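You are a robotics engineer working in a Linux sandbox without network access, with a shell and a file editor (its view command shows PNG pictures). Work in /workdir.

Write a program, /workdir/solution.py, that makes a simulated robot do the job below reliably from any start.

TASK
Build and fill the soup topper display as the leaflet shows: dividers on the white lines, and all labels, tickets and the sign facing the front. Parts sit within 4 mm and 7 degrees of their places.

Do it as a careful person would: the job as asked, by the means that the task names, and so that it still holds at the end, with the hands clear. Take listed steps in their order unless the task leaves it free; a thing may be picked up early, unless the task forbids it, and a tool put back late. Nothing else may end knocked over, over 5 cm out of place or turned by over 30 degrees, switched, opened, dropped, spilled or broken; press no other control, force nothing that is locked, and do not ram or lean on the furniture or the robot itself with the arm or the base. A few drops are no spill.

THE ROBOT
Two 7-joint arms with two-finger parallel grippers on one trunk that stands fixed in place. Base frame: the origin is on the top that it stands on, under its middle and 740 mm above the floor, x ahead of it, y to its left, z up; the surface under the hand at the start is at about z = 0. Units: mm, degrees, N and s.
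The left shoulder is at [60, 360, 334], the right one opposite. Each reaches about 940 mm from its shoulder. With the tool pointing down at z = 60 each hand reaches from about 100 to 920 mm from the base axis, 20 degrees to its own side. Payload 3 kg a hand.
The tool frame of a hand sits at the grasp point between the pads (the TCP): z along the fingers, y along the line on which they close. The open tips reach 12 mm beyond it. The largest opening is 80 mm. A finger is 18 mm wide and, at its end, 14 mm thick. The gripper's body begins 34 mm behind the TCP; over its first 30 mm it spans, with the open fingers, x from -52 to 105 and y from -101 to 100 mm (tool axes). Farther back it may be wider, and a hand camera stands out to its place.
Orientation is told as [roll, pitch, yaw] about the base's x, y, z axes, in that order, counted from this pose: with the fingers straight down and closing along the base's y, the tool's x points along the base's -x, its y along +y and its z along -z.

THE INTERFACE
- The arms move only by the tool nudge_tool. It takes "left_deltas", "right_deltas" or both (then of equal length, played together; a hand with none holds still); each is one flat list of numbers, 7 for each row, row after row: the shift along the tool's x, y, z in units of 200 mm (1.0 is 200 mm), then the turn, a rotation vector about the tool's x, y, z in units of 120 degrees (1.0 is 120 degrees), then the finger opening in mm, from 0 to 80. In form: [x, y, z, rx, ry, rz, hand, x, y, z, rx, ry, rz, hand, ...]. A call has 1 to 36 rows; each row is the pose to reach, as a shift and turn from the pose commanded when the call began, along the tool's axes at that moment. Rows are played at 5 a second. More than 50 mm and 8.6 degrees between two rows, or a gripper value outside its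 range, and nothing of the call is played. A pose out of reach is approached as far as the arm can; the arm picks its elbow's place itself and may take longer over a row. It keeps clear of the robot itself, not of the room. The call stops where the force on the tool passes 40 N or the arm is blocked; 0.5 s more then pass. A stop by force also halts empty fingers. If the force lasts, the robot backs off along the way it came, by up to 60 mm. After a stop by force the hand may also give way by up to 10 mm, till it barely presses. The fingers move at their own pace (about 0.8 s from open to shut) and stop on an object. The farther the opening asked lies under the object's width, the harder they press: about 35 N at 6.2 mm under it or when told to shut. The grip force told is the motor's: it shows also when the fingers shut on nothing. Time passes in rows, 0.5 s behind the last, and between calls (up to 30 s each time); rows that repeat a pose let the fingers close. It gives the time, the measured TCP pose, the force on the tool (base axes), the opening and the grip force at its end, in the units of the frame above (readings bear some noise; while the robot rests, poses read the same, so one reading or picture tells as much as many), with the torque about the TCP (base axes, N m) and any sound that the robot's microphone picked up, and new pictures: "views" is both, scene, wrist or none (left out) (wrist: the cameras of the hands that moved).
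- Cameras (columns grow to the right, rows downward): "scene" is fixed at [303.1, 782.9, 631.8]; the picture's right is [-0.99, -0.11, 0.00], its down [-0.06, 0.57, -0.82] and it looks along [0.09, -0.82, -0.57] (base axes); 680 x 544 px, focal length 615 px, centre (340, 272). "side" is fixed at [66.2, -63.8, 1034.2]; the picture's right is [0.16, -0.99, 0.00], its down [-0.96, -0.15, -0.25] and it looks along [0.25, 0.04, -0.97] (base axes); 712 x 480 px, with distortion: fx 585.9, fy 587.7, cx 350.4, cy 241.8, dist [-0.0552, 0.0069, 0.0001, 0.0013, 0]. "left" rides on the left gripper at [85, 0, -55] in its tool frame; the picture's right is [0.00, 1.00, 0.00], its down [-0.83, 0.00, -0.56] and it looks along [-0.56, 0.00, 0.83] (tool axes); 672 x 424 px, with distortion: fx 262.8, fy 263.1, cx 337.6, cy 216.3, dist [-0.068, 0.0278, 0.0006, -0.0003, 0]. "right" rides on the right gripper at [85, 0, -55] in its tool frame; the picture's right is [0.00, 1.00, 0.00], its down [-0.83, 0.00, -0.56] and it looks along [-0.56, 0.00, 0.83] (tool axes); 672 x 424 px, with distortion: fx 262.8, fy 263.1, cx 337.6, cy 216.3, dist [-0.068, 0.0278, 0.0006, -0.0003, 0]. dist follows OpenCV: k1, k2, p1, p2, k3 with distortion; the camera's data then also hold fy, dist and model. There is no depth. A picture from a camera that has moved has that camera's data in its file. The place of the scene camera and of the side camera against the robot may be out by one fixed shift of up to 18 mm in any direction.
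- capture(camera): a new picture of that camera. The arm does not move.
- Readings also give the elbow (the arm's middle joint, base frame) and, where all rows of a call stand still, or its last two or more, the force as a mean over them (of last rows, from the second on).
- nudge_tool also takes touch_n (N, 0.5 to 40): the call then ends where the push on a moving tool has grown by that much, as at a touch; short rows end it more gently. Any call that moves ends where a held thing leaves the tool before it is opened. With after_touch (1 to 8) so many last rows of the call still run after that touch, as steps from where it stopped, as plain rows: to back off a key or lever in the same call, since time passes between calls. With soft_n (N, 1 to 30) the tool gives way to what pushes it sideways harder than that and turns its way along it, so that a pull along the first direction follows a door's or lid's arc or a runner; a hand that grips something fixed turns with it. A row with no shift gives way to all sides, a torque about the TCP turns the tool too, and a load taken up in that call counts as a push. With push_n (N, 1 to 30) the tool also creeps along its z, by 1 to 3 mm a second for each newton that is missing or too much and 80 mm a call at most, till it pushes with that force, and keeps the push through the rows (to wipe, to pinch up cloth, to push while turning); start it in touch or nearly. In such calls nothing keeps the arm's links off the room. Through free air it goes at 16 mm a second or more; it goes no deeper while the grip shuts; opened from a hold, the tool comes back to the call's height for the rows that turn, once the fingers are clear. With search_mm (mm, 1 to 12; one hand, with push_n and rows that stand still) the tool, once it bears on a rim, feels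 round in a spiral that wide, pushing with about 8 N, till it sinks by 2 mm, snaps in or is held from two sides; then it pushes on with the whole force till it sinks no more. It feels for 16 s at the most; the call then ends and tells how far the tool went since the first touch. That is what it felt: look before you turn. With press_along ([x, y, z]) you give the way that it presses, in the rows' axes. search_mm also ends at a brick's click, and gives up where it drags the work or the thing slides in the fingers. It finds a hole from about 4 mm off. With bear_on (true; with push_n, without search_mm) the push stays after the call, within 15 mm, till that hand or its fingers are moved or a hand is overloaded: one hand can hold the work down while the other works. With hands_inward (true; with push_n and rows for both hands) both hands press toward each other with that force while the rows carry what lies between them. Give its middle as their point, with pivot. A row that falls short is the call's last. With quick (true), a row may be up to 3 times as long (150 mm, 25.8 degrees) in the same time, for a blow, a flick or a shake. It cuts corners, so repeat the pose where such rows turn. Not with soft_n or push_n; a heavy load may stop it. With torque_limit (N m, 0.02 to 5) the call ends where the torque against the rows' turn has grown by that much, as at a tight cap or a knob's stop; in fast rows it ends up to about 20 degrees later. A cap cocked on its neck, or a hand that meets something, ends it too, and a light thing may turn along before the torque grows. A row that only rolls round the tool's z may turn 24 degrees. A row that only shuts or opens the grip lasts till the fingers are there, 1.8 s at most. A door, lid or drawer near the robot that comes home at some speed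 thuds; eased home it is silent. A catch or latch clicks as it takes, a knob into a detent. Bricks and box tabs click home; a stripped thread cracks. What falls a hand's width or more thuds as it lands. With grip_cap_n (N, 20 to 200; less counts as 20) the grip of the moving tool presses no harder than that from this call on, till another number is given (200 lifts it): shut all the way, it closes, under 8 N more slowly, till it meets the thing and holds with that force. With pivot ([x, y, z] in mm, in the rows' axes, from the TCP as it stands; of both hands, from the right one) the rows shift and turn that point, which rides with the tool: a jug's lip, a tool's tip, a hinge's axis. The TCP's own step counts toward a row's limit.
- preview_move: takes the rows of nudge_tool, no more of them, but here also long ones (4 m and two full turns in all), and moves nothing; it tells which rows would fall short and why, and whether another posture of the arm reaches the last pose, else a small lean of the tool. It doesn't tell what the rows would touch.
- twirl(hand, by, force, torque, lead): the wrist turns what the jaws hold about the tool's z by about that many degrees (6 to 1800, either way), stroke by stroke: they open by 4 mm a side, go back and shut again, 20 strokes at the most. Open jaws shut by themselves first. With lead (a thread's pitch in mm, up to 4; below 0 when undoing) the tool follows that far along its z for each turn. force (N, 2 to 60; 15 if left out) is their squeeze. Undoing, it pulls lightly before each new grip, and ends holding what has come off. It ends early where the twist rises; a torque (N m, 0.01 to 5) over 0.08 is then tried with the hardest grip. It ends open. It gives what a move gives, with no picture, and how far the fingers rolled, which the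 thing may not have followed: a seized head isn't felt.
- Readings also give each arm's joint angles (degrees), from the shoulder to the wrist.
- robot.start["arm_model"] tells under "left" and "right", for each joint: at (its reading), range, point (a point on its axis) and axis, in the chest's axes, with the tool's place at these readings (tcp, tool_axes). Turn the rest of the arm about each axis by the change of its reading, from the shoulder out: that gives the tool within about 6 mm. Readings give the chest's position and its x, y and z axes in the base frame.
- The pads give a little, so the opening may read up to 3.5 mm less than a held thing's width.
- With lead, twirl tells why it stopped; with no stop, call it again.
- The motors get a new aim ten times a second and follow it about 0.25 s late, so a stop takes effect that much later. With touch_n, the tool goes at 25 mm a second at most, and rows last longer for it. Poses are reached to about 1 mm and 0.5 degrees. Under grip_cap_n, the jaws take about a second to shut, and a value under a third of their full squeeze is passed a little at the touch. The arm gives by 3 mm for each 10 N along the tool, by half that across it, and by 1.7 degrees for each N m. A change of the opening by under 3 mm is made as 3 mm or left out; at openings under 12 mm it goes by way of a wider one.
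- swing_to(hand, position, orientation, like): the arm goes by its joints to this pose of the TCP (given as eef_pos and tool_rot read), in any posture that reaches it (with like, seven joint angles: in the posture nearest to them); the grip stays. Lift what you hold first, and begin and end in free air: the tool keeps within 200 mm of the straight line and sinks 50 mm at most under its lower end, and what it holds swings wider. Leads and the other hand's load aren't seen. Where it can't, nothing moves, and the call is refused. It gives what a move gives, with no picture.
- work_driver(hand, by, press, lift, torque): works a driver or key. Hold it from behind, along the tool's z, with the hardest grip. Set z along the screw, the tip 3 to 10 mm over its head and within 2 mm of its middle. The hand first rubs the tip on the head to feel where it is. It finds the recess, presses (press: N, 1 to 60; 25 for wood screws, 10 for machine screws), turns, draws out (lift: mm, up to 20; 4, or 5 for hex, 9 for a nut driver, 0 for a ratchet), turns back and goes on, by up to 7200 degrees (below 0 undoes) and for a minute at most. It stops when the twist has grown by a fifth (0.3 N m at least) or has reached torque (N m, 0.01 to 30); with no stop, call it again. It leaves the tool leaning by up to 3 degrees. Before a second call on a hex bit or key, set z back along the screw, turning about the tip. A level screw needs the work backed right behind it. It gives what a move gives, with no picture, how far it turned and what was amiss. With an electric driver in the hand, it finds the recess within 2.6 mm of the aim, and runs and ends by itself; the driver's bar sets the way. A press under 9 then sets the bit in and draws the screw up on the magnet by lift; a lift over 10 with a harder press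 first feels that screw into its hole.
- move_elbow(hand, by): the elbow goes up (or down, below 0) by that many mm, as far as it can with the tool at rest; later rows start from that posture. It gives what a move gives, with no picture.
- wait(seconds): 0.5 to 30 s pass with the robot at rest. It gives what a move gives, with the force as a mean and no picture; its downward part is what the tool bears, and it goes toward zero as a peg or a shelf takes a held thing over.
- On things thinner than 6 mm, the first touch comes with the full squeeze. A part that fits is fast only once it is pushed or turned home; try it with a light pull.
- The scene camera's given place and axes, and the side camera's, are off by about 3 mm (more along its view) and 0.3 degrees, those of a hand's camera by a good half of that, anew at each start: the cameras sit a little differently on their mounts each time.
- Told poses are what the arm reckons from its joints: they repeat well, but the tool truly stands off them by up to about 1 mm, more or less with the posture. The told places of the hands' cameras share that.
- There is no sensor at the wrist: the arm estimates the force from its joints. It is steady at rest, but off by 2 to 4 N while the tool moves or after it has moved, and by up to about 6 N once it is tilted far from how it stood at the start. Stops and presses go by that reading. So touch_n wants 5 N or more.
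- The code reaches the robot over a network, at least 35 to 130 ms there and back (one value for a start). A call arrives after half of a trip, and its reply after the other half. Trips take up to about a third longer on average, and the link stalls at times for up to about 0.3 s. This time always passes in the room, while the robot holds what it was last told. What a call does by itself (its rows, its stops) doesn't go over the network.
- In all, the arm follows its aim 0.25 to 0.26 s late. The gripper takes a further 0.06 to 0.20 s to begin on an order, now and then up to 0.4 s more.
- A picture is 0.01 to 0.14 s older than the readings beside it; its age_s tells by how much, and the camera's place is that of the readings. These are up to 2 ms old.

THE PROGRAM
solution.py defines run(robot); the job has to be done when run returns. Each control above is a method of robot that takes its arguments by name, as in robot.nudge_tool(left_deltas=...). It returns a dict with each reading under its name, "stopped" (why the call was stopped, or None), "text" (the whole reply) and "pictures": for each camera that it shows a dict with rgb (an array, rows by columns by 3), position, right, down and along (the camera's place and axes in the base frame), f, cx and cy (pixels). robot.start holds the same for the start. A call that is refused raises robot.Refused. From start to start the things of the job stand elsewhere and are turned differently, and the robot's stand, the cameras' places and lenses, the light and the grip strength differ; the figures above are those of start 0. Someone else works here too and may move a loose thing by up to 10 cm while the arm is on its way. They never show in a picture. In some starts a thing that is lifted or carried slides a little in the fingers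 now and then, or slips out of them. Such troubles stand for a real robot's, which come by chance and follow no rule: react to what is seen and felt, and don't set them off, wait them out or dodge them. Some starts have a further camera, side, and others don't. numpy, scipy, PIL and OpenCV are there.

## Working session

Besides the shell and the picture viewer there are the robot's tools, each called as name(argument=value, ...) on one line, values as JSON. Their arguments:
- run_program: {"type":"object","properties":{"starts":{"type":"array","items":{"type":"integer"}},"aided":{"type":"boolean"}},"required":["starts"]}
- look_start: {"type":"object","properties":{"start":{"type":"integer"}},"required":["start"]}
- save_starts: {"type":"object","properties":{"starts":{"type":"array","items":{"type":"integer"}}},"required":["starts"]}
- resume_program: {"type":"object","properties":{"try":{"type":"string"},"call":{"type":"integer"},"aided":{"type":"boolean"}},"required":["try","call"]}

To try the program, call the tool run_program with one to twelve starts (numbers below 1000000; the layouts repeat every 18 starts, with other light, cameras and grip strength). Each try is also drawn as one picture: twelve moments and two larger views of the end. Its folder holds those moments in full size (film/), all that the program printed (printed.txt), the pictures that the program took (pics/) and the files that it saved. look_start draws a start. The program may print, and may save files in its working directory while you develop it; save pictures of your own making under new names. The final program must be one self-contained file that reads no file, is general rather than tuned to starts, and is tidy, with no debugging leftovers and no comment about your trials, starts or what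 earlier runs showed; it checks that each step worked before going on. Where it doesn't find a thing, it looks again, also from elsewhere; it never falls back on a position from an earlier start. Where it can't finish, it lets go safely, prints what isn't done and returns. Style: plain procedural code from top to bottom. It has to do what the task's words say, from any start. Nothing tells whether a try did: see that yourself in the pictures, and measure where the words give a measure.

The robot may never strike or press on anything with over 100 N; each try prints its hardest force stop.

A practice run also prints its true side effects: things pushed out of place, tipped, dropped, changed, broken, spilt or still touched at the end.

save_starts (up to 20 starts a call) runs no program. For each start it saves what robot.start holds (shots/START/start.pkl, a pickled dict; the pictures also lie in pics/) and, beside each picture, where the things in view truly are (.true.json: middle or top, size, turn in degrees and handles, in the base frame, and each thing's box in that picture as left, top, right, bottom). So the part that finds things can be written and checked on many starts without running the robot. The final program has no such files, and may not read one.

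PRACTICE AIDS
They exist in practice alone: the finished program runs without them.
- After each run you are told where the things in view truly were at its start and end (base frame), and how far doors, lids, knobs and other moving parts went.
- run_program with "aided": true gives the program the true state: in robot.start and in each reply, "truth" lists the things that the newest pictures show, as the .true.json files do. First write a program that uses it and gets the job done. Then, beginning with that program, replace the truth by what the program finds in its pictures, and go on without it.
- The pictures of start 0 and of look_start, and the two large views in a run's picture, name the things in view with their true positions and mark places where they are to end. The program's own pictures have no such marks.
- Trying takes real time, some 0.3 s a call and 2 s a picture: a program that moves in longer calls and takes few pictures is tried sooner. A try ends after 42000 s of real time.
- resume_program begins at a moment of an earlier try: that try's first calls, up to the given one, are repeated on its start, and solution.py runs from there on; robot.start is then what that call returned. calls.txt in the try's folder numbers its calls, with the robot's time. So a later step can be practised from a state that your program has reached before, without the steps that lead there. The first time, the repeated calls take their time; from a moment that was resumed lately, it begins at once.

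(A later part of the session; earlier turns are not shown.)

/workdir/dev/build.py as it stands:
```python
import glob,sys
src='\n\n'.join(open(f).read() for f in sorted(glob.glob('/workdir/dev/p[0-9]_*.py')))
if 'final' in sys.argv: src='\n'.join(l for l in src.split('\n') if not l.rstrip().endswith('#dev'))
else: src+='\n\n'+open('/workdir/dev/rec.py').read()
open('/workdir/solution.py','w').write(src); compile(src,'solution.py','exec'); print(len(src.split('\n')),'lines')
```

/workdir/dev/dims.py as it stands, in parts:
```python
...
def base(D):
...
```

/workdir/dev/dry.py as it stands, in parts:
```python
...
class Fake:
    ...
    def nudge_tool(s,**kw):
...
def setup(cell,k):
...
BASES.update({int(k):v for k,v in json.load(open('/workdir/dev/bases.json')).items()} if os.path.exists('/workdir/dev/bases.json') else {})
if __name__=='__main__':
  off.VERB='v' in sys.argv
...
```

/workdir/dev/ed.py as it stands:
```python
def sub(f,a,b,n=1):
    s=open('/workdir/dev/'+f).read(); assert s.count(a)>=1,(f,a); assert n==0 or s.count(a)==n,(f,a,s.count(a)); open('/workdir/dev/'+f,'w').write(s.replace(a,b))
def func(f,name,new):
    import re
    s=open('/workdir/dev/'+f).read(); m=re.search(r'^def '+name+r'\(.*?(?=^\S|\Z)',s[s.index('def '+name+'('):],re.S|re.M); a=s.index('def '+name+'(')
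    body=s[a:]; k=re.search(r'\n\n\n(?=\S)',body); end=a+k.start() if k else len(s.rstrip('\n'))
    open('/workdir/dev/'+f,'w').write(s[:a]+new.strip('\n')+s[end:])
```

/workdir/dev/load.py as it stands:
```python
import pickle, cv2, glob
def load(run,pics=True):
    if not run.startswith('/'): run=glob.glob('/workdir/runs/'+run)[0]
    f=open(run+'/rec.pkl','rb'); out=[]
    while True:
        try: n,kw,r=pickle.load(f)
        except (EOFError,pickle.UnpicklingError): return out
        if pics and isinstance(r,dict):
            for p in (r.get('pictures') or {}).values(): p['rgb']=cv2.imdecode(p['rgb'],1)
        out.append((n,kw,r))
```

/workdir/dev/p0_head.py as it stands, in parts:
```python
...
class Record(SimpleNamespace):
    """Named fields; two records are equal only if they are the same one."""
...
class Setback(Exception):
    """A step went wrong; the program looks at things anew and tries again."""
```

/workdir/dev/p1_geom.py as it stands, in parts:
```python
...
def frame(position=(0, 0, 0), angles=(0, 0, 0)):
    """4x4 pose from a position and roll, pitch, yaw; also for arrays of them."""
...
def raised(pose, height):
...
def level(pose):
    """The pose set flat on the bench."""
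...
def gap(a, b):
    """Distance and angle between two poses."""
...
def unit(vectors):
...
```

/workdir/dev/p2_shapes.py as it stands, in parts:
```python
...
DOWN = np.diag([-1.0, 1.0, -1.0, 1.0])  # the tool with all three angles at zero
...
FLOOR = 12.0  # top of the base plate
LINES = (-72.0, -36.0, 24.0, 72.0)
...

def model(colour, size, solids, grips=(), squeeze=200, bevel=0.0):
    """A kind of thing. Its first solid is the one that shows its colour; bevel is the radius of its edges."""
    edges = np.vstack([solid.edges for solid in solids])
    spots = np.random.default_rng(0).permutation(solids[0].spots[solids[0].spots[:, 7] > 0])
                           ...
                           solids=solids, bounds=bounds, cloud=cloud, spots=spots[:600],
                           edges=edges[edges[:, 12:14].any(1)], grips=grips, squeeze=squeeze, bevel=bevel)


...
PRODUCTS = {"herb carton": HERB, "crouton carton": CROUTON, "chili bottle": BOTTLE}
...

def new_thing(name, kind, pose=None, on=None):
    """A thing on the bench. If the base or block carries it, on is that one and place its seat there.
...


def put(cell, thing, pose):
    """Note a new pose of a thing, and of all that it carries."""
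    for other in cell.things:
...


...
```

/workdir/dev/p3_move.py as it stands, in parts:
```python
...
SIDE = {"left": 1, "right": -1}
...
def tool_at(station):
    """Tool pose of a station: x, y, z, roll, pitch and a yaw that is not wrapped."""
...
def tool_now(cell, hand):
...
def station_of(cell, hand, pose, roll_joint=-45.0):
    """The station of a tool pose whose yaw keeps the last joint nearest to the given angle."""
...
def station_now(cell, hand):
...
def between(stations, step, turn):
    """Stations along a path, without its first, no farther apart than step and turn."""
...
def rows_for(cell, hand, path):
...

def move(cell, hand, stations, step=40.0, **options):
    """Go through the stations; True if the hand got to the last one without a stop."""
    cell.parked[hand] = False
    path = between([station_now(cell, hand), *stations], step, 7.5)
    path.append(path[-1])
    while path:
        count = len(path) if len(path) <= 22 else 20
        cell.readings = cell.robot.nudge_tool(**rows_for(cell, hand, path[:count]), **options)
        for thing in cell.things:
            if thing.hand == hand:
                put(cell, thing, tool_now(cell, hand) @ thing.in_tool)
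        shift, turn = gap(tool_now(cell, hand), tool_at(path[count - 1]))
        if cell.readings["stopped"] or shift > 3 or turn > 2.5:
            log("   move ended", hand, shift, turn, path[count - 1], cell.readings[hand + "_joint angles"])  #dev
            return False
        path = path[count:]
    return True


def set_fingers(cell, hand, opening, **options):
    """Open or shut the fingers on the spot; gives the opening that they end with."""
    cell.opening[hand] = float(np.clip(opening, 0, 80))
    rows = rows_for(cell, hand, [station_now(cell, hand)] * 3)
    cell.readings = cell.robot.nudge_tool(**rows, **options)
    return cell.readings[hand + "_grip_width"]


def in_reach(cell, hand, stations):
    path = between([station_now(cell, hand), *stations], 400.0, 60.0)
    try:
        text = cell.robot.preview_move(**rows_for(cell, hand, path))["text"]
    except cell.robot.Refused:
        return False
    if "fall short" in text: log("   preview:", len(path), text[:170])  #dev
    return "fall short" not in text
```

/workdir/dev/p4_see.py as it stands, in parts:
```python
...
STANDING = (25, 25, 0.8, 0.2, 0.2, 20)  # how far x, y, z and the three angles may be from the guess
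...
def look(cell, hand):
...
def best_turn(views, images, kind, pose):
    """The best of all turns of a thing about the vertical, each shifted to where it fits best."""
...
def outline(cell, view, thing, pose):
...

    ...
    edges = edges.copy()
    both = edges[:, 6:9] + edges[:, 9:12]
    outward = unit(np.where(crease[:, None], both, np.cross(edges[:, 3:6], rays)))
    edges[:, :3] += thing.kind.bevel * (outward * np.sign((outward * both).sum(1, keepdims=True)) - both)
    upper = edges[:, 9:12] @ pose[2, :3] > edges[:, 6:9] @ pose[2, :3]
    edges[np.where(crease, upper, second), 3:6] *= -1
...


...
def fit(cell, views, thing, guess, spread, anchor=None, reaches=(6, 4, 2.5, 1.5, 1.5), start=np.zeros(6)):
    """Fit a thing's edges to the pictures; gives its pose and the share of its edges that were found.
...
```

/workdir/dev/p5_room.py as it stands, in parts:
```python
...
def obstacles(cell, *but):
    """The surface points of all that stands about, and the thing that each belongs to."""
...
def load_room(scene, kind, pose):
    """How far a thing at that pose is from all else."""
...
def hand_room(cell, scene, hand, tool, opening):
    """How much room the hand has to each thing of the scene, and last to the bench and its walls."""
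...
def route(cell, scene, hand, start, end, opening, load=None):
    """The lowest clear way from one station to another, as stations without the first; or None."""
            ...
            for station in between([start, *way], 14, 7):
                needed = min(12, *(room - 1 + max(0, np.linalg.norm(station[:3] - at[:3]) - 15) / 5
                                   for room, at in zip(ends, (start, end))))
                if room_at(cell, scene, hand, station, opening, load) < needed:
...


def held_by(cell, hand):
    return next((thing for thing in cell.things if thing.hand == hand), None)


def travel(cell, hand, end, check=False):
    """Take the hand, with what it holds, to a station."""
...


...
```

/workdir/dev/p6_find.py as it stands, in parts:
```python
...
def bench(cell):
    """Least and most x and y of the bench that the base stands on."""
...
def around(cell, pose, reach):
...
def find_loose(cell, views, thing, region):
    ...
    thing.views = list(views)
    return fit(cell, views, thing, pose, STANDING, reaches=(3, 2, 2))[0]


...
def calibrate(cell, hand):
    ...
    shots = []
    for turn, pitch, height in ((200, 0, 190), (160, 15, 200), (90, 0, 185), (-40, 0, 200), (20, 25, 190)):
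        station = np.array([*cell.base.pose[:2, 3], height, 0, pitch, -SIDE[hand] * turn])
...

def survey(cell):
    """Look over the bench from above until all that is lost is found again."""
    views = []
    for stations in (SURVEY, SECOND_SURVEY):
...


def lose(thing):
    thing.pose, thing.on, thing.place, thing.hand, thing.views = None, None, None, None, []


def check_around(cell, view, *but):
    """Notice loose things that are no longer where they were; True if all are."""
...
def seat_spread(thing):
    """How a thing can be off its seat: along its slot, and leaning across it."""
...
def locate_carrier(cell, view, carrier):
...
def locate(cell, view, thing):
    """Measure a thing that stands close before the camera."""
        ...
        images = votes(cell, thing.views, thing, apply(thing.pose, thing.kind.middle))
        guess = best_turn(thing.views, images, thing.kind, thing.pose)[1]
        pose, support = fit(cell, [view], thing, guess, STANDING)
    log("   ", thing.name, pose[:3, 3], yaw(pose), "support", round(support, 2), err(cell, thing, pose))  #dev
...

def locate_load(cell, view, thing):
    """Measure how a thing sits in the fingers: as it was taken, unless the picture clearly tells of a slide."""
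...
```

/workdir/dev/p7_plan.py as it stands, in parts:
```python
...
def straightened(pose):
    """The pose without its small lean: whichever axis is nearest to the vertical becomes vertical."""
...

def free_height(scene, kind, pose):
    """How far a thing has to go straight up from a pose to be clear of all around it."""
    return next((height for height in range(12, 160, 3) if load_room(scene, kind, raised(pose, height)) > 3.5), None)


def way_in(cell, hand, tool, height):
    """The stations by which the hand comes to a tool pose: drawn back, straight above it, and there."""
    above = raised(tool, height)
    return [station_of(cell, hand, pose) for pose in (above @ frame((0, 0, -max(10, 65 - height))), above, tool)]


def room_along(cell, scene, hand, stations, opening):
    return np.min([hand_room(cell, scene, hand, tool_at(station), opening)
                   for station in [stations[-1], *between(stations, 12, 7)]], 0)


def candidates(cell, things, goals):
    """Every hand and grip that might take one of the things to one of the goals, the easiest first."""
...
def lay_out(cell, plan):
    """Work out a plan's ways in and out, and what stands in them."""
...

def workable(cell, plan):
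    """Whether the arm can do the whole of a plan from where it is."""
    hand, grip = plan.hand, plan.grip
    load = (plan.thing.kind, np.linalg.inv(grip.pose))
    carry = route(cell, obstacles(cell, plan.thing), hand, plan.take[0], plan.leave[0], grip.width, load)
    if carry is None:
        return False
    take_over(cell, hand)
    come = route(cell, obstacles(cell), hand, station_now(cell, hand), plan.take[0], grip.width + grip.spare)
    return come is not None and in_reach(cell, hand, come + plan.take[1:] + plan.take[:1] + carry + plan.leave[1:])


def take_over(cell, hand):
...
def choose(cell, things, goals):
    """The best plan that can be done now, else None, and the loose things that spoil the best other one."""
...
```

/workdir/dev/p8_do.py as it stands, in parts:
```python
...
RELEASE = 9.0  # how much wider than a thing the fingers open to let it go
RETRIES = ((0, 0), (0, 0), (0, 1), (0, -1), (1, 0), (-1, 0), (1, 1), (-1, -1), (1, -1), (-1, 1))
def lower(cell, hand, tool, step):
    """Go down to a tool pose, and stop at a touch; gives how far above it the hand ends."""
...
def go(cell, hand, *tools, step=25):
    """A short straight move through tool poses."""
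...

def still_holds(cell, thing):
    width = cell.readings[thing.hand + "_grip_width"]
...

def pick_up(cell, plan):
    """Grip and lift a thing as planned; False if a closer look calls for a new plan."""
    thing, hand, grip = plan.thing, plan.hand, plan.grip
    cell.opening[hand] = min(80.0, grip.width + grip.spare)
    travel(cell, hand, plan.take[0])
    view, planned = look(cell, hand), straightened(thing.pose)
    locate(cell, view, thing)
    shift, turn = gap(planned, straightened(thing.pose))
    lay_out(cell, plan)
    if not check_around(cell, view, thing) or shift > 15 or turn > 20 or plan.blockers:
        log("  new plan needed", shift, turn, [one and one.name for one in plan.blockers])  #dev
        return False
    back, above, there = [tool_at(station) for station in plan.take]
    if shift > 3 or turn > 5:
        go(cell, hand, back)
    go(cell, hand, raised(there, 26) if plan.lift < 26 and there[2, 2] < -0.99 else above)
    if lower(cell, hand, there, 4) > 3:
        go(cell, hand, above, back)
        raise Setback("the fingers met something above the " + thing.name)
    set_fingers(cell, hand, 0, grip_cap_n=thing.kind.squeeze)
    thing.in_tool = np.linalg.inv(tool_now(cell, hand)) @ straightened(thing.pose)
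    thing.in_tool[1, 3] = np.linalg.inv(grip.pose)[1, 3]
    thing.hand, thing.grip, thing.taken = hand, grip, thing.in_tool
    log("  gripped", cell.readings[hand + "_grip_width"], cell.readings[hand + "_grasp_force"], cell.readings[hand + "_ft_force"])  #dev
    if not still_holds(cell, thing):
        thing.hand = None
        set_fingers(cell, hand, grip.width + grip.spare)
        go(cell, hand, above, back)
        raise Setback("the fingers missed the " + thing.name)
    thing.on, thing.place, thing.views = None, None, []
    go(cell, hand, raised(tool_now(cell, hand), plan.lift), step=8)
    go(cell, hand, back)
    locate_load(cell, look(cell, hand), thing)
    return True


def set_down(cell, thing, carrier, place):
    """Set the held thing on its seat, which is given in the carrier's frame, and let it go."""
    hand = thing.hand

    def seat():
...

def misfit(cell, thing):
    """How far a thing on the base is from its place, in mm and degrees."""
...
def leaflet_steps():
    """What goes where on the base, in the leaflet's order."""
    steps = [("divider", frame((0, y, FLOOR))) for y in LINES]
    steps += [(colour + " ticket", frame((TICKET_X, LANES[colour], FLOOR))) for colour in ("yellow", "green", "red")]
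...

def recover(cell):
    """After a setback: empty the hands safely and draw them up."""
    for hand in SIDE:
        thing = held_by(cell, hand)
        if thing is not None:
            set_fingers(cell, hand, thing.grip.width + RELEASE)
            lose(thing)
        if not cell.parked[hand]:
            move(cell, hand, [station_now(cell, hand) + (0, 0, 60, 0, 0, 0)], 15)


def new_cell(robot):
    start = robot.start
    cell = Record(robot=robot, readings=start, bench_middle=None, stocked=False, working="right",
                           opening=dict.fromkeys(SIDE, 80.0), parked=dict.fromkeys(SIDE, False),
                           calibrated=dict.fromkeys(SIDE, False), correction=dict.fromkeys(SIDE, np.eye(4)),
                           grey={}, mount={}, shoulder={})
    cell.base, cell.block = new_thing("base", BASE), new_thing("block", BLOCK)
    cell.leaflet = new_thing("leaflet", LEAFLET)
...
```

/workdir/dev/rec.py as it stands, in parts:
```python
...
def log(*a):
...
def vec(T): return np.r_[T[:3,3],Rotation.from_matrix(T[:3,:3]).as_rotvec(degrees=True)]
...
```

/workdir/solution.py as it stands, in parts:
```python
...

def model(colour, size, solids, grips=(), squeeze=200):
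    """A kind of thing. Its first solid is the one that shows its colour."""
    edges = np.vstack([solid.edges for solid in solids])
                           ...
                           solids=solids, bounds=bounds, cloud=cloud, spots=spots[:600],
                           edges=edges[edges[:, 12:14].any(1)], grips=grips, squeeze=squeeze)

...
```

```bash
cd /workdir/dev; python3 - <<'E'
from ed import *
# drop the bevel
sub('p2_shapes.py','def model(colour, size, solids, grips=(), squeeze=200, bevel=0.0):\n    """A kind of thing. Its first solid is the one that shows its colour; bevel is the radius of its edges."""','def model(colour, size, solids, grips=(), squeeze=200):\n    """A kind of thing. Its first solid is the one that shows its colour."""')
sub('p2_shapes.py',', squeeze=squeeze, bevel=bevel)',', squeeze=squeeze)')
sub('p4_see.py','''    both = edges[:, 6:9] + edges[:, 9:12]
    outward = unit(np.where(crease[:, None], both, np.cross(edges[:, 3:6], rays)))
    edges[:, :3] += thing.kind.bevel * (outward * np.sign((outward * both).sum(1, keepdims=True)) - both)
''','')
func('p3_move.py','move','''
def move(cell, hand, stations, step=40.0, **options):
    """Go through the stations; True if the hand got to the last one without a stop."""
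    cell.parked[hand] = False
    path = between([station_now(cell, hand), *stations], step, 7.5)
    path.append(path[-1])
    while path:
        count = len(path) if len(path) <= 22 else 20
        goal = tool_at(path[count - 1])
        leeway = 3 + 0.015 * gap(tool_now(cell, hand), goal)[0]
        cell.readings = cell.robot.nudge_tool(**rows_for(cell, hand, path[:count]), **options)
        follow_load(cell, hand)
        shift, turn = gap(tool_now(cell, hand), goal)
        if cell.readings["stopped"] or shift > leeway or turn > 2.5:
            log("   move ended", hand, shift, turn, path[count - 1], cell.readings[hand + "_joint angles"], cell.readings[hand + "_ft_force"])  #dev
            return False
        path = path[count:]
    return True


def held_by(cell, hand):
    return next((thing for thing in cell.things if thing.hand == hand), None)


def grips_well(cell, hand, grip):
    return max(0.6, grip.width - 5) < cell.readings[hand + "_grip_width"] < grip.width + 3


def follow_load(cell, hand):
    """Note where the hand has taken its load, and whether it still has it."""
    thing = held_by(cell, hand)
    if thing is not None:
        put(cell, thing, tool_now(cell, hand) @ thing.in_tool)
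        if not grips_well(cell, hand, thing.grip) or "left the tool" in (cell.readings["stopped"] or ""):
            log("SLIP", thing.name, thing.pose[:3, 3], "from", (thing.home[0].pose @ thing.home[1] if thing.home[0] else thing.home[1])[:3, 3])  #dev
            lose(thing)
            raise Setback("the " + thing.name + " left the fingers")
''')
s=open('p5_room.py').read()
a=s.index('def held_by'); b=s.index('def travel'); open('p5_room.py','w').write(s[:a]+s[b:])
sub('p6_find.py','''def lose(thing):
    thing.pose, thing.on, thing.place, thing.hand, thing.views = None, None, None, None, []


''','')
func('p2_shapes.py','new_thing','''
def new_thing(name, kind, pose=None):
    """A thing on the bench. If the base or block carries it, on is that one and place its seat there.

    If a hand holds it, in_tool is its pose in that hand, and home tells where it was taken from.
    Its pose is None while it is lost."""
    return Record(name=name, kind=kind, pose=pose, last_pose=pose, on=None, place=None, home=None,
                  hand=None, in_tool=None, taken=None, grip=None, views=[])


def lose(thing):
    thing.pose, thing.on, thing.place, thing.hand, thing.views = None, None, None, None, []
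''')
sub('p6_find.py','''    return fit(cell, views, thing, pose, STANDING, reaches=(3, 2, 2))[0]''','''    return level(fit(cell, views, thing, pose, STANDING, reaches=(3, 2, 2))[0])''')
sub('p6_find.py','''            put(cell, thing, pose)
            log("  found", thing.name''','''            put(cell, thing, level(pose))
            log("  found", thing.name''')
sub('p6_find.py','''        guess = best_turn(thing.views, images, thing.kind, thing.pose)[1]
        pose, support = fit(cell, [view], thing, guess, STANDING)''','''        guess = best_turn(thing.views, images, thing.kind, level(thing.pose))[1]
        pose, support = fit(cell, [view], thing, guess, (25, 25, 0.05, 0.03, 0.03, 20))''')
sub('p6_find.py','''((200, 0, 190), (160, 15, 200), (90, 0, 185), (-40, 0, 200), (20, 25, 190))''','''((200, 0, 190), (160, 15, 200), (90, 0, 185), (-40, 0, 200), (20, 25, 190), (0, 0, 110))''')
func('p7_plan.py','free_height','''
def free_height(scene, kind, pose):
    """How far a thing has to go straight up from a pose to be clear of all around it."""
    return next((height for height in range(12, 170, 3) if load_room(scene, kind, raised(pose, height)) > 6), None)
''')
func('p7_plan.py','way_in','''
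def way_in(cell, hand, tool, height):
    """The stations around a tool pose: drawn back, just above it, there, and lifted by the height."""
    above = raised(tool, 24)
    return [station_of(cell, hand, pose) for pose in (above @ frame((0, 0, -41)), above, tool, raised(tool, height + 12))]
''')
func('p7_plan.py','room_along','''
def room_along(cell, scene, hand, stations, opening):
    return np.min([hand_room(cell, scene, hand, tool_at(station), opening)
                   for station in [stations[0], *between(stations[:3], 13, 7), *between(stations[1::2], 13, 7)]], 0)
''')
func('p7_plan.py','workable','''
def workable(cell, plan):
    """Whether the arm can do the whole of a plan from where it is."""
    hand, grip = plan.hand, plan.grip
    load = (plan.thing.kind, np.linalg.inv(grip.pose))
    carry = route(cell, obstacles(cell, plan.thing), hand, plan.take[3], plan.leave[3], grip.width, load)
    if carry is None:
        return False
    take_over(cell, hand)
    come = route(cell, obstacles(cell), hand, station_now(cell, hand), plan.take[0], grip.width + grip.spare)
    return come is not None and in_reach(cell, hand, come + plan.take[2:] + carry + plan.leave[2::-2])
''')
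s=open('p8_do.py').read()
a=s.index('def still_holds'); b=s.index('def misfit')
s=s[:a]+'''def pick_up(cell, plan):
    """Grip and lift a thing as planned; False if a closer look calls for a new plan."""
    thing, hand, grip = plan.thing, plan.hand, plan.grip
    cell.opening[hand] = min(80.0, grip.width + grip.spare)
    travel(cell, hand, plan.take[0])
    view, planned = look(cell, hand), straightened(thing.pose)
    locate(cell, view, thing)
    shift, turn = gap(planned, straightened(thing.pose))
    lay_out(cell, plan)
    if not check_around(cell, view, thing) or shift > 15 or turn > 20 or plan.blockers:
        log("  new plan needed", shift, turn, [one and one.name for one in plan.blockers])  #dev
        return False
    back, above, there, _ = [tool_at(station) for station in plan.take]
    go(cell, hand, *[back] * (shift > 3 or turn > 5), above)
    if lower(cell, hand, there, 4) > 3:
        go(cell, hand, above, back)
        raise Setback("the fingers met something above the " + thing.name)
    set_fingers(cell, hand, 0, grip_cap_n=thing.kind.squeeze)
    log("  gripped", cell.readings[hand + "_grip_width"], cell.readings[hand + "_grasp_force"], cell.readings[hand + "_ft_force"])  #dev
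    if not grips_well(cell, hand, grip):
        set_fingers(cell, hand, grip.width + grip.spare)
        go(cell, hand, above, back)
        raise Setback("the fingers missed the " + thing.name)
    there = tool_now(cell, hand)
    thing.in_tool = np.linalg.inv(there) @ straightened(thing.pose)
    thing.in_tool[1, 3] = np.linalg.inv(grip.pose)[1, 3]
    thing.hand, thing.grip, thing.taken = hand, grip, thing.in_tool
    thing.home = (thing.on, thing.place if thing.on else thing.pose)
    thing.on, thing.place, thing.views = None, None, []
    go(cell, hand, raised(there, plan.lift + 12), step=10)
    return True


def set_down(cell, thing, carrier, place):
    """Set the held thing on its seat, which is given in the carrier's frame, and let it go."""
    hand = thing.hand

    def seat():
        return (place if carrier is None else carrier.pose @ place) @ np.linalg.inv(thing.in_tool)

    scene = obstacles(cell)
    height = free_height(scene, thing.kind, seat() @ thing.in_tool)
    stations = height and way_in(cell, hand, seat(), height)
    if not height or room_along(cell, scene, hand, stations, thing.grip.width + RELEASE).min() < -3:
        raise Setback("there is no room to set the " + thing.name + " down")
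    travel(cell, hand, stations[3])
    go(cell, hand, raised(seat(), height))
    product = thing.kind in PRODUCTS.values()
    for dx, dy in RETRIES:
        for _ in range(4):
            view = look(cell, hand)
            if carrier is not None:
                locate_carrier(cell, view, carrier)
            locate_load(cell, view, thing)
            aim = frame((0.8 * dx, 0.8 * dy, 0)) @ seat()
            shift, turn = gap(raised(aim, height), tool_now(cell, hand))
            log("    off aim", vec(np.linalg.inv(tool_now(cell, hand)) @ raised(aim, height)))  #dev
            if shift < 1.5 and turn < 0.8:
                break
            go(cell, hand, raised(aim, height + 4), raised(aim, height), step=6)
        go(cell, hand, raised(aim, height - 3))
        short = lower(cell, hand, raised(aim, -1.5), 4 if product else 1.5) - 1.5
        log("  lowered: short", short, "lateral", (tool_now(cell, hand) - aim)[:2, 3], cell.readings[hand + "_ft_force"], cell.readings[hand + "_grip_width"])  #dev
        if short < 6:
            break
        go(cell, hand, raised(aim, height + 4), raised(aim, height), step=6)
    else:
        raise Setback("the " + thing.name + " does not go into its seat")
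    thing.hand, thing.on, thing.place = None, carrier, None if carrier is None else place
    set_fingers(cell, hand, thing.grip.width + RELEASE)
    put(cell, thing, place if carrier is None else carrier.pose @ place)
    above = raised(tool_now(cell, hand), 24)
    go(cell, hand, above, above @ frame((0, 0, -41)), step=12)
    locate(cell, look(cell, hand), thing)


'''+s[b:]
open('p8_do.py','w').write(s)
func('p8_do.py','recover','''
def recover(cell):
    """After a setback: put back what a hand still holds, and draw the hands up."""
    for hand in SIDE:
        thing = held_by(cell, hand)
        if thing is not None:
            try:
                set_down(cell, thing, *thing.home)
            except Setback as setback:
                log("SETBACK in putting back", setback)  #dev
        if held_by(cell, hand):
            lower(cell, hand, raised(tool_now(cell, hand), -thing.pose[2, 3] - 5), 4)
            lose(thing)
            set_fingers(cell, hand, thing.grip.width + RELEASE)
        station = station_now(cell, hand)
        if station[2] < 170:
            move(cell, hand, [np.r_[station[:2], 180, station[3:]]], 20)
''')
sub('p6_find.py','''def survey(cell):
    """Look over the bench from above until all that is lost is found again."""
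''','''def look_nearby(cell, thing):
    """Look for a lost thing from close by, first in the seat that it came from."""
    hand, views = cell.working, []
    for turn in (0, 90, 180):
        try:
            travel(cell, hand, station_of(cell, hand, frame((*thing.last_pose[:2, 3], 190), (0, 0, turn)) @ DOWN), check=True)
        except Setback:
            continue
        views.append(look(cell, hand))
    log("  truth", [t for t in (cell.robot.truth or []) if thing.name.split()[0] in t["name"] and thing.name.split()[-1] in t["name"]])  #dev
    carrier, place = thing.home or (None, None)
    if views and carrier is not None:
        locate_carrier(cell, views[0], carrier)
        guess = carrier.pose @ place
        pose, support = fit(cell, views, thing, guess, seat_spread(thing), guess, (8, 5, 3, 2, 1.5))
        log("  in its old seat?", round(support, 2))  #dev
        if support > 0.6:
            thing.on, thing.place = carrier, place
            return put(cell, thing, pose)
    if views and thing.kind in PRODUCTS.values():
        pose = find_loose(cell, views, thing, around(cell, thing.last_pose, 150))
        if pose is not None:
            put(cell, thing, pose)


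def survey(cell):
    """Look over the bench until all that is lost is found again."""
    for thing in cell.things:
        if thing.pose is None and thing.kind.grips:
            look_nearby(cell, thing)
            if thing.pose is None and thing.kind not in PRODUCTS.values(): raise RuntimeError("lost " + thing.name)  #dev
    if all(thing.pose is not None for thing in cell.things):
        return
''')
sub('p8_do.py','''    steps = [("divider", frame((0, y, FLOOR))) for y in LINES]''','''    steps = [("divider", frame((0, y, FLOOR))) for y in LINES[::-1]]''')
E
python3 build.py; python3 dry.py 8 3 2>&1 | tail
```

```text
1518 lines
Not done: chili bottle, chili bottle, sign
8 Rdiv/20 Rdiv/0 Rdiv/0 Rdiv/0 Ryel/0 Rgre/10 Rred/0 Rher/0 Rher/0 Rcro/0 Lcro/0 Lchi>aside/-30 Rchi>aside/0 Rchi>aside/0 Rchi>aside/0 Rchi>aside/0 188s
Not done: chili bottle, chili bottle, sign
3 Rdiv/10 Rdiv/0 Rdiv/0 Rdiv/0 Ryel/0e Rcro>aside/0 Rgre/-10 Rred/0 Rher/0 Rher/0 Rcro/0 Rcro/0 Rchi>aside/0 Rchi>aside/0 Rchi>aside/0 Rchi>aside/0 Rchi>aside/0 167s
```

```bash
cd /workdir/dev; cat > t11.py <<'E'
# state: everything before step N placed; list best plans for step N
import off,dry; from dry import *
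def state(k,N):
    R=Fake(k); R.w=0; cell=new_cell(R); setup(cell,k)
    for name,place in leaflet_steps()[:N]:
        t=next(x for x in cell.things if x.name==name and x.on is not cell.base); t.on,t.place=cell.base,place; put(cell,t,cell.base.pose@place)
    return cell
if __name__=='__main__':
    k,N,M=map(int,sys.argv[1:4]); cell=state(k,N); name,place=leaflet_steps()[N]
    things=[x for x in cell.things if x.name==name and x.on is not cell.base]
    for p in candidates(cell,things,[(cell.base.pose@place,0)])[:M]:
        t0=time.time(); lay_out(cell,p); print(p.hand,round(p.cost),p.lift,p.drop,*[np.int32(s[2]).tolist() for s in (p.take,p.leave)] if p.lift and p.drop else '',[b and b.name for b in p.blockers],round(p.room,1),'%.2fs'%(time.time()-t0))
E
python3 t11.py 8 11 12
```

```text
right 1 12 45 [193, -46, 105, 0, 0, 229] [439, 56, 117, 0, 0, -40] [] 0.0 0.04s
right 10 12 45 [193, -46, 105, 0, 0, 249] [439, 56, 117, 0, 0, -20] ['crouton carton'] -0.0 0.04s
right 15 12 45 [193, -46, 105, 0, 10, 229] [439, 56, 117, 0, 10, -40] ['crouton carton'] -0.6 0.04s
right 16 12 45 [193, -46, 105, 0, 0, -31] [439, 56, 117, 0, 0, 60] [] 4.4 0.04s
left 16 12 45 [193, -46, 105, 0, 0, -131] [439, 56, 117, 0, 0, -40] [] 0.0 0.04s
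left 16 12 45 [193, -46, 105, 0, 0, -51] [439, 56, 117, 0, 0, 40] [] 0.0 0.04s
right 24 12 45 [193, -46, 105, 0, 0, -11] [439, 56, 117, 0, 0, 80] [] 14.1 0.04s
right 24 12 45 [193, -46, 105, 0, 0, -51] [439, 56, 117, 0, 0, 40] [] 0.0 0.04s
right 24 12 45 [193, -46, 105, 0, 10, 249] [439, 56, 117, 0, 10, -20] ['crouton carton'] -0.9 0.04s
right 25 12 45 [193, -46, 105, 0, 0, 209] [439, 56, 117, 0, 0, -60] [] 4.0 0.04s
left 25 12 45 [193, -46, 105, 0, 0, -110] [439, 56, 117, 0, 0, -20] ['crouton carton'] -0.0 0.04s
left 25 12 45 [193, -46, 105, 0, 0, -71] [439, 56, 117, 0, 0, 20] ['crouton carton'] -0.0 0.05s
```

```bash
cd /workdir/dev; cat > t12.py <<'E'
import off,dry,t11; from t11 import *
k,N=map(int,sys.argv[1:3]); cell=state(k,N); off.VERB=True; name,place=leaflet_steps()[N]
things=[x for x in cell.things if x.name==name and x.on is not cell.base]
t0=time.time(); p,b=choose(cell,things,[(cell.base.pose@place,0)]); print(bool(p),b and [x.name for x in b],time.time()-t0)
E
python3 t12.py 8 11 2>&1 | cut -c1-160 | head -20
```

```text
  try chili bottle right [193.0, -46.0, 105.0, 0.0, 0.0, 229.0] [439.5, 56.0, 117.0, 0.0, 0.0, -40.0] cost 13.2 room 0.0
  try chili bottle right [193.0, -46.0, 105.0, 0.0, 0.0, -31.0] [439.5, 56.0, 117.0, 0.0, 0.0, 60.0] cost 18.8 room 4.4
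  try chili bottle right [193.0, -46.0, 105.0, 0.0, 0.0, -11.0] [439.5, 56.0, 117.0, 0.0, 0.0, 80.0] cost 24.1 room 14.1
  try chili bottle left [193.0, -46.0, 105.0, 0.0, 0.0, -131.0] [439.5, 56.0, 117.0, 0.0, 0.0, -40.0] cost 28.2 room 0.0
  try chili bottle left [193.0, -46.0, 105.0, 0.0, 0.0, -51.0] [439.5, 56.0, 117.0, 0.0, 0.0, 40.0] cost 28.2 room 0.0
  try chili bottle right [193.0, -46.0, 105.0, 0.0, 0.0, 209.0] [439.5, 56.0, 117.0, 0.0, 0.0, -60.0] cost 29.2 room 4.0
  try chili bottle left [193.0, -46.0, 105.0, 0.0, 0.0, -151.0] [439.5, 56.0, 117.0, 0.0, 0.0, -60.0] cost 31.5 room 4.0
  try chili bottle right [193.0, -46.0, 105.0, 0.0, 10.0, -31.0] [439.5, 56.0, 117.0, 0.0, 10.0, 60.0] cost 31.9 room 3.3
  try chili bottle left [193.0, -46.0, 105.0, 0.0, 0.0, -31.0] [439.5, 56.0, 117.0, 0.0, 0.0, 60.0] cost 34.5 room 4.4
  try chili bottle right [193.0, -46.0, 105.0, 0.0, 0.0, 9.0] [439.5, 56.0, 117.0, 0.0, 0.0, 100.0] cost 35.9 room 12.8
  try chili bottle right [193.0, -46.0, 105.0, 0.0, 0.0, -51.0] [439.5, 56.0, 117.0, 0.0, 0.0, 40.0] cost 36.2 room 0.0
  try chili bottle right [193.0, -46.0, 105.0, 0.0, 10.0, 209.0] [439.5, 56.0, 117.0, 0.0, 10.0, -60.0] cost 36.7 room 5.6
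  try chili bottle right [193.0, -46.0, 105.0, 0.0, 10.0, -11.0] [439.5, 56.0, 117.0, 0.0, 10.0, 80.0] cost 38.1 room 12.4
  try chili bottle right [193.0, -46.0, 105.0, 0.0, -10.0, 229.0] [439.5, 56.0, 117.0, 0.0, -10.0, -40.0] cost 39.1 room 1.1
  try chili bottle left [193.0, -46.0, 105.0, 0.0, 10.0, -51.0] [439.5, 56.0, 117.0, 0.0, 10.0, 40.0] cost 40.1 room 1.1
  try chili bottle left [193.0, -46.0, 105.0, 0.0, 10.0, -151.0] [439.5, 56.0, 117.0, 0.0, 10.0, -60.0] cost 42.3 room 5.6
  try chili bottle right [193.0, -46.0, 105.0, 0.0, 10.0, -51.0] [439.5, 56.0, 117.0, 0.0, 10.0, 40.0] cost 43.0 room 1.1
  try chili bottle left [193.0, -46.0, 105.0, 0.0, 0.0, -171.0] [439.5, 56.0, 117.0, 0.0, 0.0, -80.0] cost 43.1 room 4.0
  try chili bottle right [193.0, -46.0, 105.0, 0.0, 20.0, -31.0] [439.5, 56.0, 117.0, 0.0, 20.0, 60.0] cost 44.4 room 4.1
  try chili bottle left [193.0, -46.0, 105.0, 0.0, 10.0, -31.0] [439.5, 56.0, 117.0, 0.0, 10.0, 60.0] cost 46.9 room 3.3
```

```bash
cd /workdir/dev; python3 - <<'E'
from ed import *
sub('p5_room.py','''                needed = min(12, *(room - 1 + max(0, np.linalg.norm(station[:3] - at[:3]) - 15) / 5
''','''                needed = min(12, *(min(room - 1, 4) + max(0, np.linalg.norm(station[:2] - at[:2]) - 15) / 5
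''')
E
python3 build.py; python3 t12.py 8 11 2>&1 | cut -c1-160 | head
```

```text
1518 lines
  try chili bottle right [193.0, -46.0, 105.0, 0.0, 0.0, 229.0] [439.5, 56.0, 117.0, 0.0, 0.0, -40.0] cost 13.2 room 0.0
True None 0.7483804225921631
```

run_program(starts=[0,7,8,9,12,16], aided=true)

```text
start 0: the program ran to its end; ended at 109 s after 64 calls; force stops 0; side effects: none; picture: runs/012_start0/film.png
truly, at the start (base frame, mm): lane divider middle [386.0, 326.0, 29.0], turned -103.0 degrees; lane divider middle [376.0, 285.0, 29.0], turned -103.0 degrees; lane divider middle [366.0, 245.0, 29.0], turned -103.0 degrees; lane divider middle [356.0, 204.0, 29.0], turned -103.0 degrees; header sign middle [469.0, 242.0, 83.0], turned -103.0 degrees; herb salt carton middle [168.0, -29.0, 31.0], turned -150.0 degrees; herb salt carton middle [475.0, -167.0, 31.0], turned 131.0 degrees; green price ticket middle [276.0, 288.0, 30.0], turned -103.0 degrees; crouton carton middle [248.0, -295.0, 46.0], turned 62.0 degrees; crouton carton middle [300.0, -197.0, 46.0], turned 105.0 degrees; yellow price ticket middle [290.0, 349.0, 30.0], turned -103.0 degrees; chili oil bottle middle [573.0, -309.0, 53.0], turned 93.0 degrees; chili oil bottle middle [113.0, -164.0, 53.0], turned 137.0 degrees; red price ticket middle [261.0, 227.0, 30.0], turned -103.0 degrees; leaflet middle [632.0, 41.0, 133.0], turned -91.0 degrees; parts block middle [371.0, 265.0, 18.0], turned -103.0 degrees
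truly, at the end (base frame, mm): lane divider middle [386.0, 327.0, 29.0], turned -104.0 degrees; lane divider middle [376.0, 286.0, 29.0], turned -104.0 degrees; lane divider middle [356.0, 206.0, 25.0], turned 165.0 degrees; lane divider middle [367.0, 80.0, 31.0], turned -90.0 degrees; header sign middle [469.0, 242.0, 83.0], turned -104.0 degrees; herb salt carton middle [168.0, -29.0, 31.0], turned -150.0 degrees; herb salt carton middle [475.0, -167.0, 31.0], turned 131.0 degrees; green price ticket middle [276.0, 288.0, 30.0], turned -104.0 degrees; crouton carton middle [248.0, -295.0, 46.0], turned 62.0 degrees; crouton carton middle [300.0, -197.0, 46.0], turned 105.0 degrees; yellow price ticket middle [290.0, 349.0, 30.0], turned -103.0 degrees; chili oil bottle middle [573.0, -309.0, 53.0], turned 93.0 degrees; chili oil bottle middle [113.0, -164.0, 53.0], turned 137.0 degrees; red price ticket middle [261.0, 227.0, 30.0], turned -104.0 degrees; parts block middle [371.0, 265.0, 18.0], turned -104.0 degrees; display base middle [368.0, 8.0, 20.0], turned -90.0 degrees
^^^^^^^^^^^^^^^^^^^^^^^^^^^^^^^
  File "solution.py", line 1332, in bring
    survey(cell)
    ~~~~~~^^^^^^
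  File "solution.py", line 1001, in survey
    if thing.pose is None and thing.kind not in PRODUCTS.values(): raise RuntimeError("lost " + thing.name)  #dev
                                                                   ^^^^^^^^^^^^^^^^^^^^^^^^^^^^^^^^^^^^^^^^
RuntimeError: lost divider

start 7: the program ran to its end; ended at 564 s after 346 calls; force stops 0; side effects: none; picture: runs/012_start7/film.png
truly, at the start (base frame, mm): lane divider middle [414.0, 301.0, 29.0], turned -103.0 degrees; lane divider middle [404.0, 260.0, 29.0], turned -103.0 degrees; lane divider middle [395.0, 219.0, 29.0], turned -103.0 degrees; lane divider middle [386.0, 178.0, 29.0], turned -103.0 degrees; header sign middle [497.0, 217.0, 83.0], turned -103.0 degrees; herb salt carton middle [544.0, -177.0, 31.0], turned -97.0 degrees; herb salt carton middle [213.0, -276.0, 31.0], turned 73.0 degrees; green price ticket middle [304.0, 261.0, 30.0], turned -103.0 degrees; crouton carton middle [246.0, -68.0, 46.0], turned -108.0 degrees; crouton carton middle [313.0, -281.0, 46.0], turned 171.0 degrees; yellow price ticket middle [318.0, 323.0, 30.0], turned -103.0 degrees; chili oil bottle middle [460.0, -260.0, 53.0], turned 49.0 degrees; chili oil bottle middle [314.0, -168.0, 53.0], turned -114.0 degrees; red price ticket middle [290.0, 200.0, 30.0], turned -103.0 degrees; leaflet middle [667.0, 87.0, 133.0], turned -88.0 degrees; parts block middle [400.0, 239.0, 18.0], turned -103.0 degrees
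truly, at the end (base frame, mm): lane divider middle [417.0, -64.0, 31.0], turned -90.0 degrees; lane divider middle [418.0, -28.0, 31.0], turned -90.0 degrees; lane divider middle [418.0, 32.0, 31.0], turned -90.0 degrees; lane divider middle [417.0, 80.0, 31.0], turned -90.0 degrees; header sign middle [492.0, 8.0, 85.0], turned -90.0 degrees; herb salt carton middle [439.0, -46.0, 43.0], turned -91.0 degrees; herb salt carton middle [398.0, -46.0, 43.0], turned -90.0 degrees; green price ticket middle [339.0, -46.0, 32.0], turned -90.0 degrees; crouton carton middle [397.0, 3.0, 58.0], turned -90.0 degrees; crouton carton middle [440.0, 3.0, 58.0], turned -90.0 degrees; yellow price ticket middle [339.0, 2.0, 32.0], turned -89.0 degrees; chili oil bottle middle [396.0, 56.0, 65.0], turned -88.0 degrees; chili oil bottle middle [440.0, 56.0, 65.0], turned -88.0 degrees; red price ticket middle [339.0, 56.0, 32.0], turned -90.0 degrees; drying board middle [298.0, 800.0, 20.0], turned -90.0 degrees

start 8: the program ran to its end; ended at 455 s after 329 calls; force stops 0; side effects: none; picture: runs/012_start8/film.png
truly, at the start (base frame, mm): lane divider middle [347.0, 330.0, 29.0], turned -103.0 degrees; lane divider middle [338.0, 289.0, 29.0], turned -103.0 degrees; lane divider middle [328.0, 248.0, 29.0], turned -103.0 degrees; lane divider middle [319.0, 207.0, 29.0], turned -103.0 degrees; header sign middle [431.0, 245.0, 83.0], turned -103.0 degrees; herb salt carton middle [381.0, -397.0, 31.0], turned -125.0 degrees; herb salt carton middle [529.0, -282.0, 31.0], turned 124.0 degrees; green price ticket middle [237.0, 291.0, 30.0], turned -103.0 degrees; crouton carton middle [340.0, -185.0, 46.0], turned -153.0 degrees; crouton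 carton middle [256.0, -169.0, 46.0], turned -173.0 degrees; yellow price ticket middle [252.0, 352.0, 30.0], turned -103.0 degrees; chili oil bottle middle [220.0, -383.0, 53.0], turned 93.0 degrees; chili oil bottle middle [193.0, -46.0, 53.0], turned 179.0 degrees; red price ticket middle [223.0, 229.0, 30.0], turned -103.0 degrees; display base middle [418.0, 8.0, 20.0], turned -90.0 degrees; leaflet middle [674.0, 64.0, 133.0], turned -93.0 degrees
truly, at the end (base frame, mm): lane divider middle [417.0, -64.0, 31.0], turned -90.0 degrees; lane divider middle [417.0, -28.0, 31.0], turned -90.0 degrees; lane divider middle [417.0, 32.0, 31.0], turned -90.0 degrees; lane divider middle [418.0, 80.0, 31.0], turned 90.0 degrees; header sign middle [431.0, 246.0, 83.0], turned -103.0 degrees; herb salt carton middle [381.0, -397.0, 31.0], turned -125.0 degrees; herb salt carton middle [529.0, -282.0, 31.0], turned 124.0 degrees; green price ticket middle [206.0, 300.0, 7.0], turned -102.0 degrees; crouton carton middle [408.0, -213.0, 46.0], turned -90.0 degrees; crouton carton middle [256.0, -169.0, 46.0], turned -173.0 degrees; yellow price ticket middle [339.0, 2.0, 32.0], turned -90.0 degrees; chili oil bottle middle [220.0, -383.0, 53.0], turned 93.0 degrees; chili oil bottle middle [193.0, -46.0, 53.0], turned 179.0 degrees; red price ticket middle [223.0, 230.0, 30.0], turned -103.0 degrees; parts block middle [333.0, 269.0, 18.0], turned -103.0 degrees; display base middle [418.0, 8.0, 20.0], turned -90.0 degrees
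^^^^^^^^^^^^^^^^^^^^^^^^^^
  File "solution.py", line 1332, in bring
    survey(cell)
    ~~~~~~^^^^^^
  File "solution.py", line 1001, in survey
    if thing.pose is None and thing.kind not in PRODUCTS.values(): raise RuntimeError("lost " + thing.name)  #dev
                                                                   ^^^^^^^^^^^^^^^^^^^^^^^^^^^^^^^^^^^^^^^^
RuntimeError: lost green ticket

start 9: the program ran to its end; ended at 492 s after 309 calls; force stops 0; side effects: pressed on wallx- with the arm or base; picture: runs/012_start9/film.png
truly, at the start (base frame, mm): lane divider middle [362.0, 353.0, 29.0], turned -70.0 degrees; lane divider middle [377.0, 313.0, 29.0], turned -70.0 degrees; lane divider middle [391.0, 274.0, 29.0], turned -70.0 degrees; lane divider middle [406.0, 235.0, 29.0], turned -70.0 degrees; header sign middle [478.0, 329.0, 83.0], turned -70.0 degrees; herb salt carton middle [300.0, -163.0, 31.0], turned -73.0 degrees; herb salt carton middle [161.0, -27.0, 31.0], turned -150.0 degrees; green price ticket middle [292.0, 260.0, 30.0], turned -70.0 degrees; crouton carton middle [422.0, -418.0, 46.0], turned -27.0 degrees; crouton carton middle [573.0, -341.0, 46.0], turned -158.0 degrees; yellow price ticket middle [270.0, 319.0, 30.0], turned -70.0 degrees; chili oil bottle middle [204.0, -286.0, 53.0], turned 34.0 degrees; chili oil bottle middle [425.0, -249.0, 53.0], turned 89.0 degrees; red price ticket middle [314.0, 201.0, 30.0], turned -70.0 degrees; leaflet middle [678.0, -10.0, 133.0], turned -91.0 degrees; display base middle [418.0, 8.0, 20.0], turned -90.0 degrees
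truly, at the end (base frame, mm): lane divider middle [418.0, -64.0, 31.0], turned -90.0 degrees; lane divider middle [418.0, -28.0, 31.0], turned -90.0 degrees; lane divider middle [419.0, 32.0, 31.0], turned -90.0 degrees; lane divider middle [418.0, 80.0, 31.0], turned -90.0 degrees; header sign middle [479.0, 328.0, 83.0], turned -70.0 degrees; herb salt carton middle [440.0, -45.0, 43.0], turned -90.0 degrees; herb salt carton middle [396.0, -46.0, 43.0], turned -90.0 degrees; green price ticket middle [339.0, -46.0, 32.0], turned -90.0 degrees; crouton carton middle [396.0, 3.0, 58.0], turned -90.0 degrees; crouton carton middle [436.0, 1.0, 58.0], turned -90.0 degrees; yellow price ticket middle [339.0, 2.0, 32.0], turned -90.0 degrees; chili oil bottle middle [397.0, 56.0, 65.0], turned -79.0 degrees; chili oil bottle middle [439.0, 56.0, 65.0], turned -90.0 degrees; red price ticket middle [339.0, 55.0, 32.0], turned -90.0 degrees; drying board middle [298.0, 800.0, 20.0], turned -90.0 degrees
Not done: sign
y: _run(_log[1])
         ~~~~^^^^^^^^^
  File "solution.py", line 1461, in run
    park(cell, hand)
    ~~~~^^^^^^^^^^^^
  File "solution.py", line 814, in park
    travel(cell, hand, spots[hand])
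    ~~~~~~^^^^^^^^^^^^^^^^^^^^^^^^^
  File "solution.py", line 807, in travel
    raise Setback("the " + hand + " hand was stopped on its way")
<run_path>.Setback: the right hand was stopped on its way

start 12: the program ran to its end; ended at 503 s after 300 calls; force stops 0; side effects: none; picture: runs/012_start12/film.png
truly, at the start (base frame, mm): lane divider middle [374.0, 336.0, 29.0], turned -103.0 degrees; lane divider middle [365.0, 295.0, 29.0], turned -103.0 degrees; lane divider middle [355.0, 255.0, 29.0], turned -103.0 degrees; lane divider middle [345.0, 214.0, 29.0], turned -103.0 degrees; header sign middle [457.0, 252.0, 83.0], turned -103.0 degrees; herb salt carton middle [430.0, -139.0, 31.0], turned -145.0 degrees; herb salt carton middle [317.0, -165.0, 31.0], turned 18.0 degrees; green price ticket middle [264.0, 298.0, 30.0], turned -103.0 degrees; crouton carton middle [235.0, -347.0, 46.0], turned -105.0 degrees; crouton carton middle [455.0, -278.0, 46.0], turned -158.0 degrees; yellow price ticket middle [279.0, 359.0, 30.0], turned -103.0 degrees; chili oil bottle middle [412.0, -381.0, 53.0], turned -140.0 degrees; chili oil bottle middle [661.0, -313.0, 53.0], turned -36.0 degrees; red price ticket middle [250.0, 237.0, 30.0], turned -103.0 degrees; leaflet middle [668.0, 16.0, 133.0], turned -88.0 degrees; display base middle [418.0, 8.0, 20.0], turned -90.0 degrees
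truly, at the end (base frame, mm): lane divider middle [417.0, -64.0, 31.0], turned -90.0 degrees; lane divider middle [418.0, -28.0, 31.0], turned -90.0 degrees; lane divider middle [418.0, 32.0, 31.0], turned -90.0 degrees; lane divider middle [417.0, 80.0, 31.0], turned -90.0 degrees; header sign middle [451.0, 254.0, 83.0], turned -103.0 degrees; herb salt carton middle [438.0, -45.0, 43.0], turned -90.0 degrees; herb salt carton middle [397.0, -45.0, 43.0], turned -90.0 degrees; green price ticket middle [339.0, -47.0, 32.0], turned -90.0 degrees; crouton carton middle [395.0, 1.0, 58.0], turned -90.0 degrees; crouton carton middle [439.0, 2.0, 58.0], turned -90.0 degrees; yellow price ticket middle [339.0, 2.0, 32.0], turned -90.0 degrees; chili oil bottle middle [396.0, 57.0, 65.0], turned -91.0 degrees; chili oil bottle middle [440.0, 56.0, 65.0], turned -88.0 degrees; red price ticket middle [339.0, 56.0, 32.0], turned -90.0 degrees; parts block middle [360.0, 276.0, 18.0], turned -103.0 degrees; display base middle [418.0, 8.0, 20.0], turned -90.0 degrees
~^^^^^^^^^^^^^^^^^^^^^^^^^^^^^^^^^
  File "solution.py", line 1332, in bring
    survey(cell)
    ~~~~~~^^^^^^
  File "solution.py", line 1001, in survey
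    if thing.pose is None and thing.kind not in PRODUCTS.values(): raise RuntimeError("lost " + thing.name)  #dev
                                                                   ^^^^^^^^^^^^^^^^^^^^^^^^^^^^^^^^^^^^^^^^
RuntimeError: lost sign

start 16: the program ran to its end; ended at 790 s after 477 calls; force stops 0; side effects: none; picture: runs/012_start16/film.png
truly, at the start (base frame, mm): lane divider middle [372.0, 312.0, 29.0], turned -80.0 degrees; lane divider middle [379.0, 271.0, 29.0], turned -80.0 degrees; lane divider middle [386.0, 229.0, 29.0], turned -80.0 degrees; lane divider middle [393.0, 188.0, 29.0], turned -80.0 degrees; header sign middle [481.0, 267.0, 83.0], turned -80.0 degrees; herb salt carton middle [529.0, -196.0, 31.0], turned -57.0 degrees; herb salt carton middle [205.0, -215.0, 31.0], turned 159.0 degrees; green price ticket middle [286.0, 233.0, 30.0], turned -80.0 degrees; crouton carton middle [510.0, -402.0, 46.0], turned 176.0 degrees; crouton carton middle [250.0, -98.0, 46.0], turned 12.0 degrees; yellow price ticket middle [275.0, 295.0, 30.0], turned -80.0 degrees; chili oil bottle middle [455.0, -258.0, 53.0], turned 129.0 degrees; chili oil bottle middle [221.0, -314.0, 53.0], turned 120.0 degrees; red price ticket middle [297.0, 171.0, 30.0], turned -80.0 degrees; leaflet middle [675.0, 12.0, 133.0], turned -93.0 degrees; parts block middle [382.0, 250.0, 18.0], turned -80.0 degrees
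truly, at the end (base frame, mm): lane divider middle [417.0, -114.0, 31.0], turned -90.0 degrees; lane divider middle [417.0, -78.0, 31.0], turned -90.0 degrees; lane divider middle [417.0, -18.0, 31.0], turned -90.0 degrees; lane divider middle [417.0, 30.0, 31.0], turned -90.0 degrees; header sign middle [481.0, 268.0, 83.0], turned -80.0 degrees; herb salt carton middle [404.0, -95.0, 39.0], turned -90.0 degrees; herb salt carton middle [205.0, -215.0, 31.0], turned 159.0 degrees; green price ticket middle [339.0, -93.0, 36.0], turned -90.0 degrees; crouton carton middle [510.0, -402.0, 46.0], turned 176.0 degrees; crouton carton middle [178.0, -63.0, 46.0], turned -90.0 degrees; yellow price ticket middle [339.0, -49.0, 32.0], turned -89.0 degrees; chili oil bottle middle [455.0, -258.0, 53.0], turned 129.0 degrees; chili oil bottle middle [221.0, -314.0, 53.0], turned 120.0 degrees; red price ticket middle [339.0, 5.0, 32.0], turned -90.0 degrees; drying board middle [298.0, 750.0, 20.0], turned -90.0 degrees; cover plate middle [243.0, 790.0, 15.0], turned -90.0 degrees
Not done: herb carton, herb carton, crouton carton, crouton carton, chili bottle, chili bottle, sign
```

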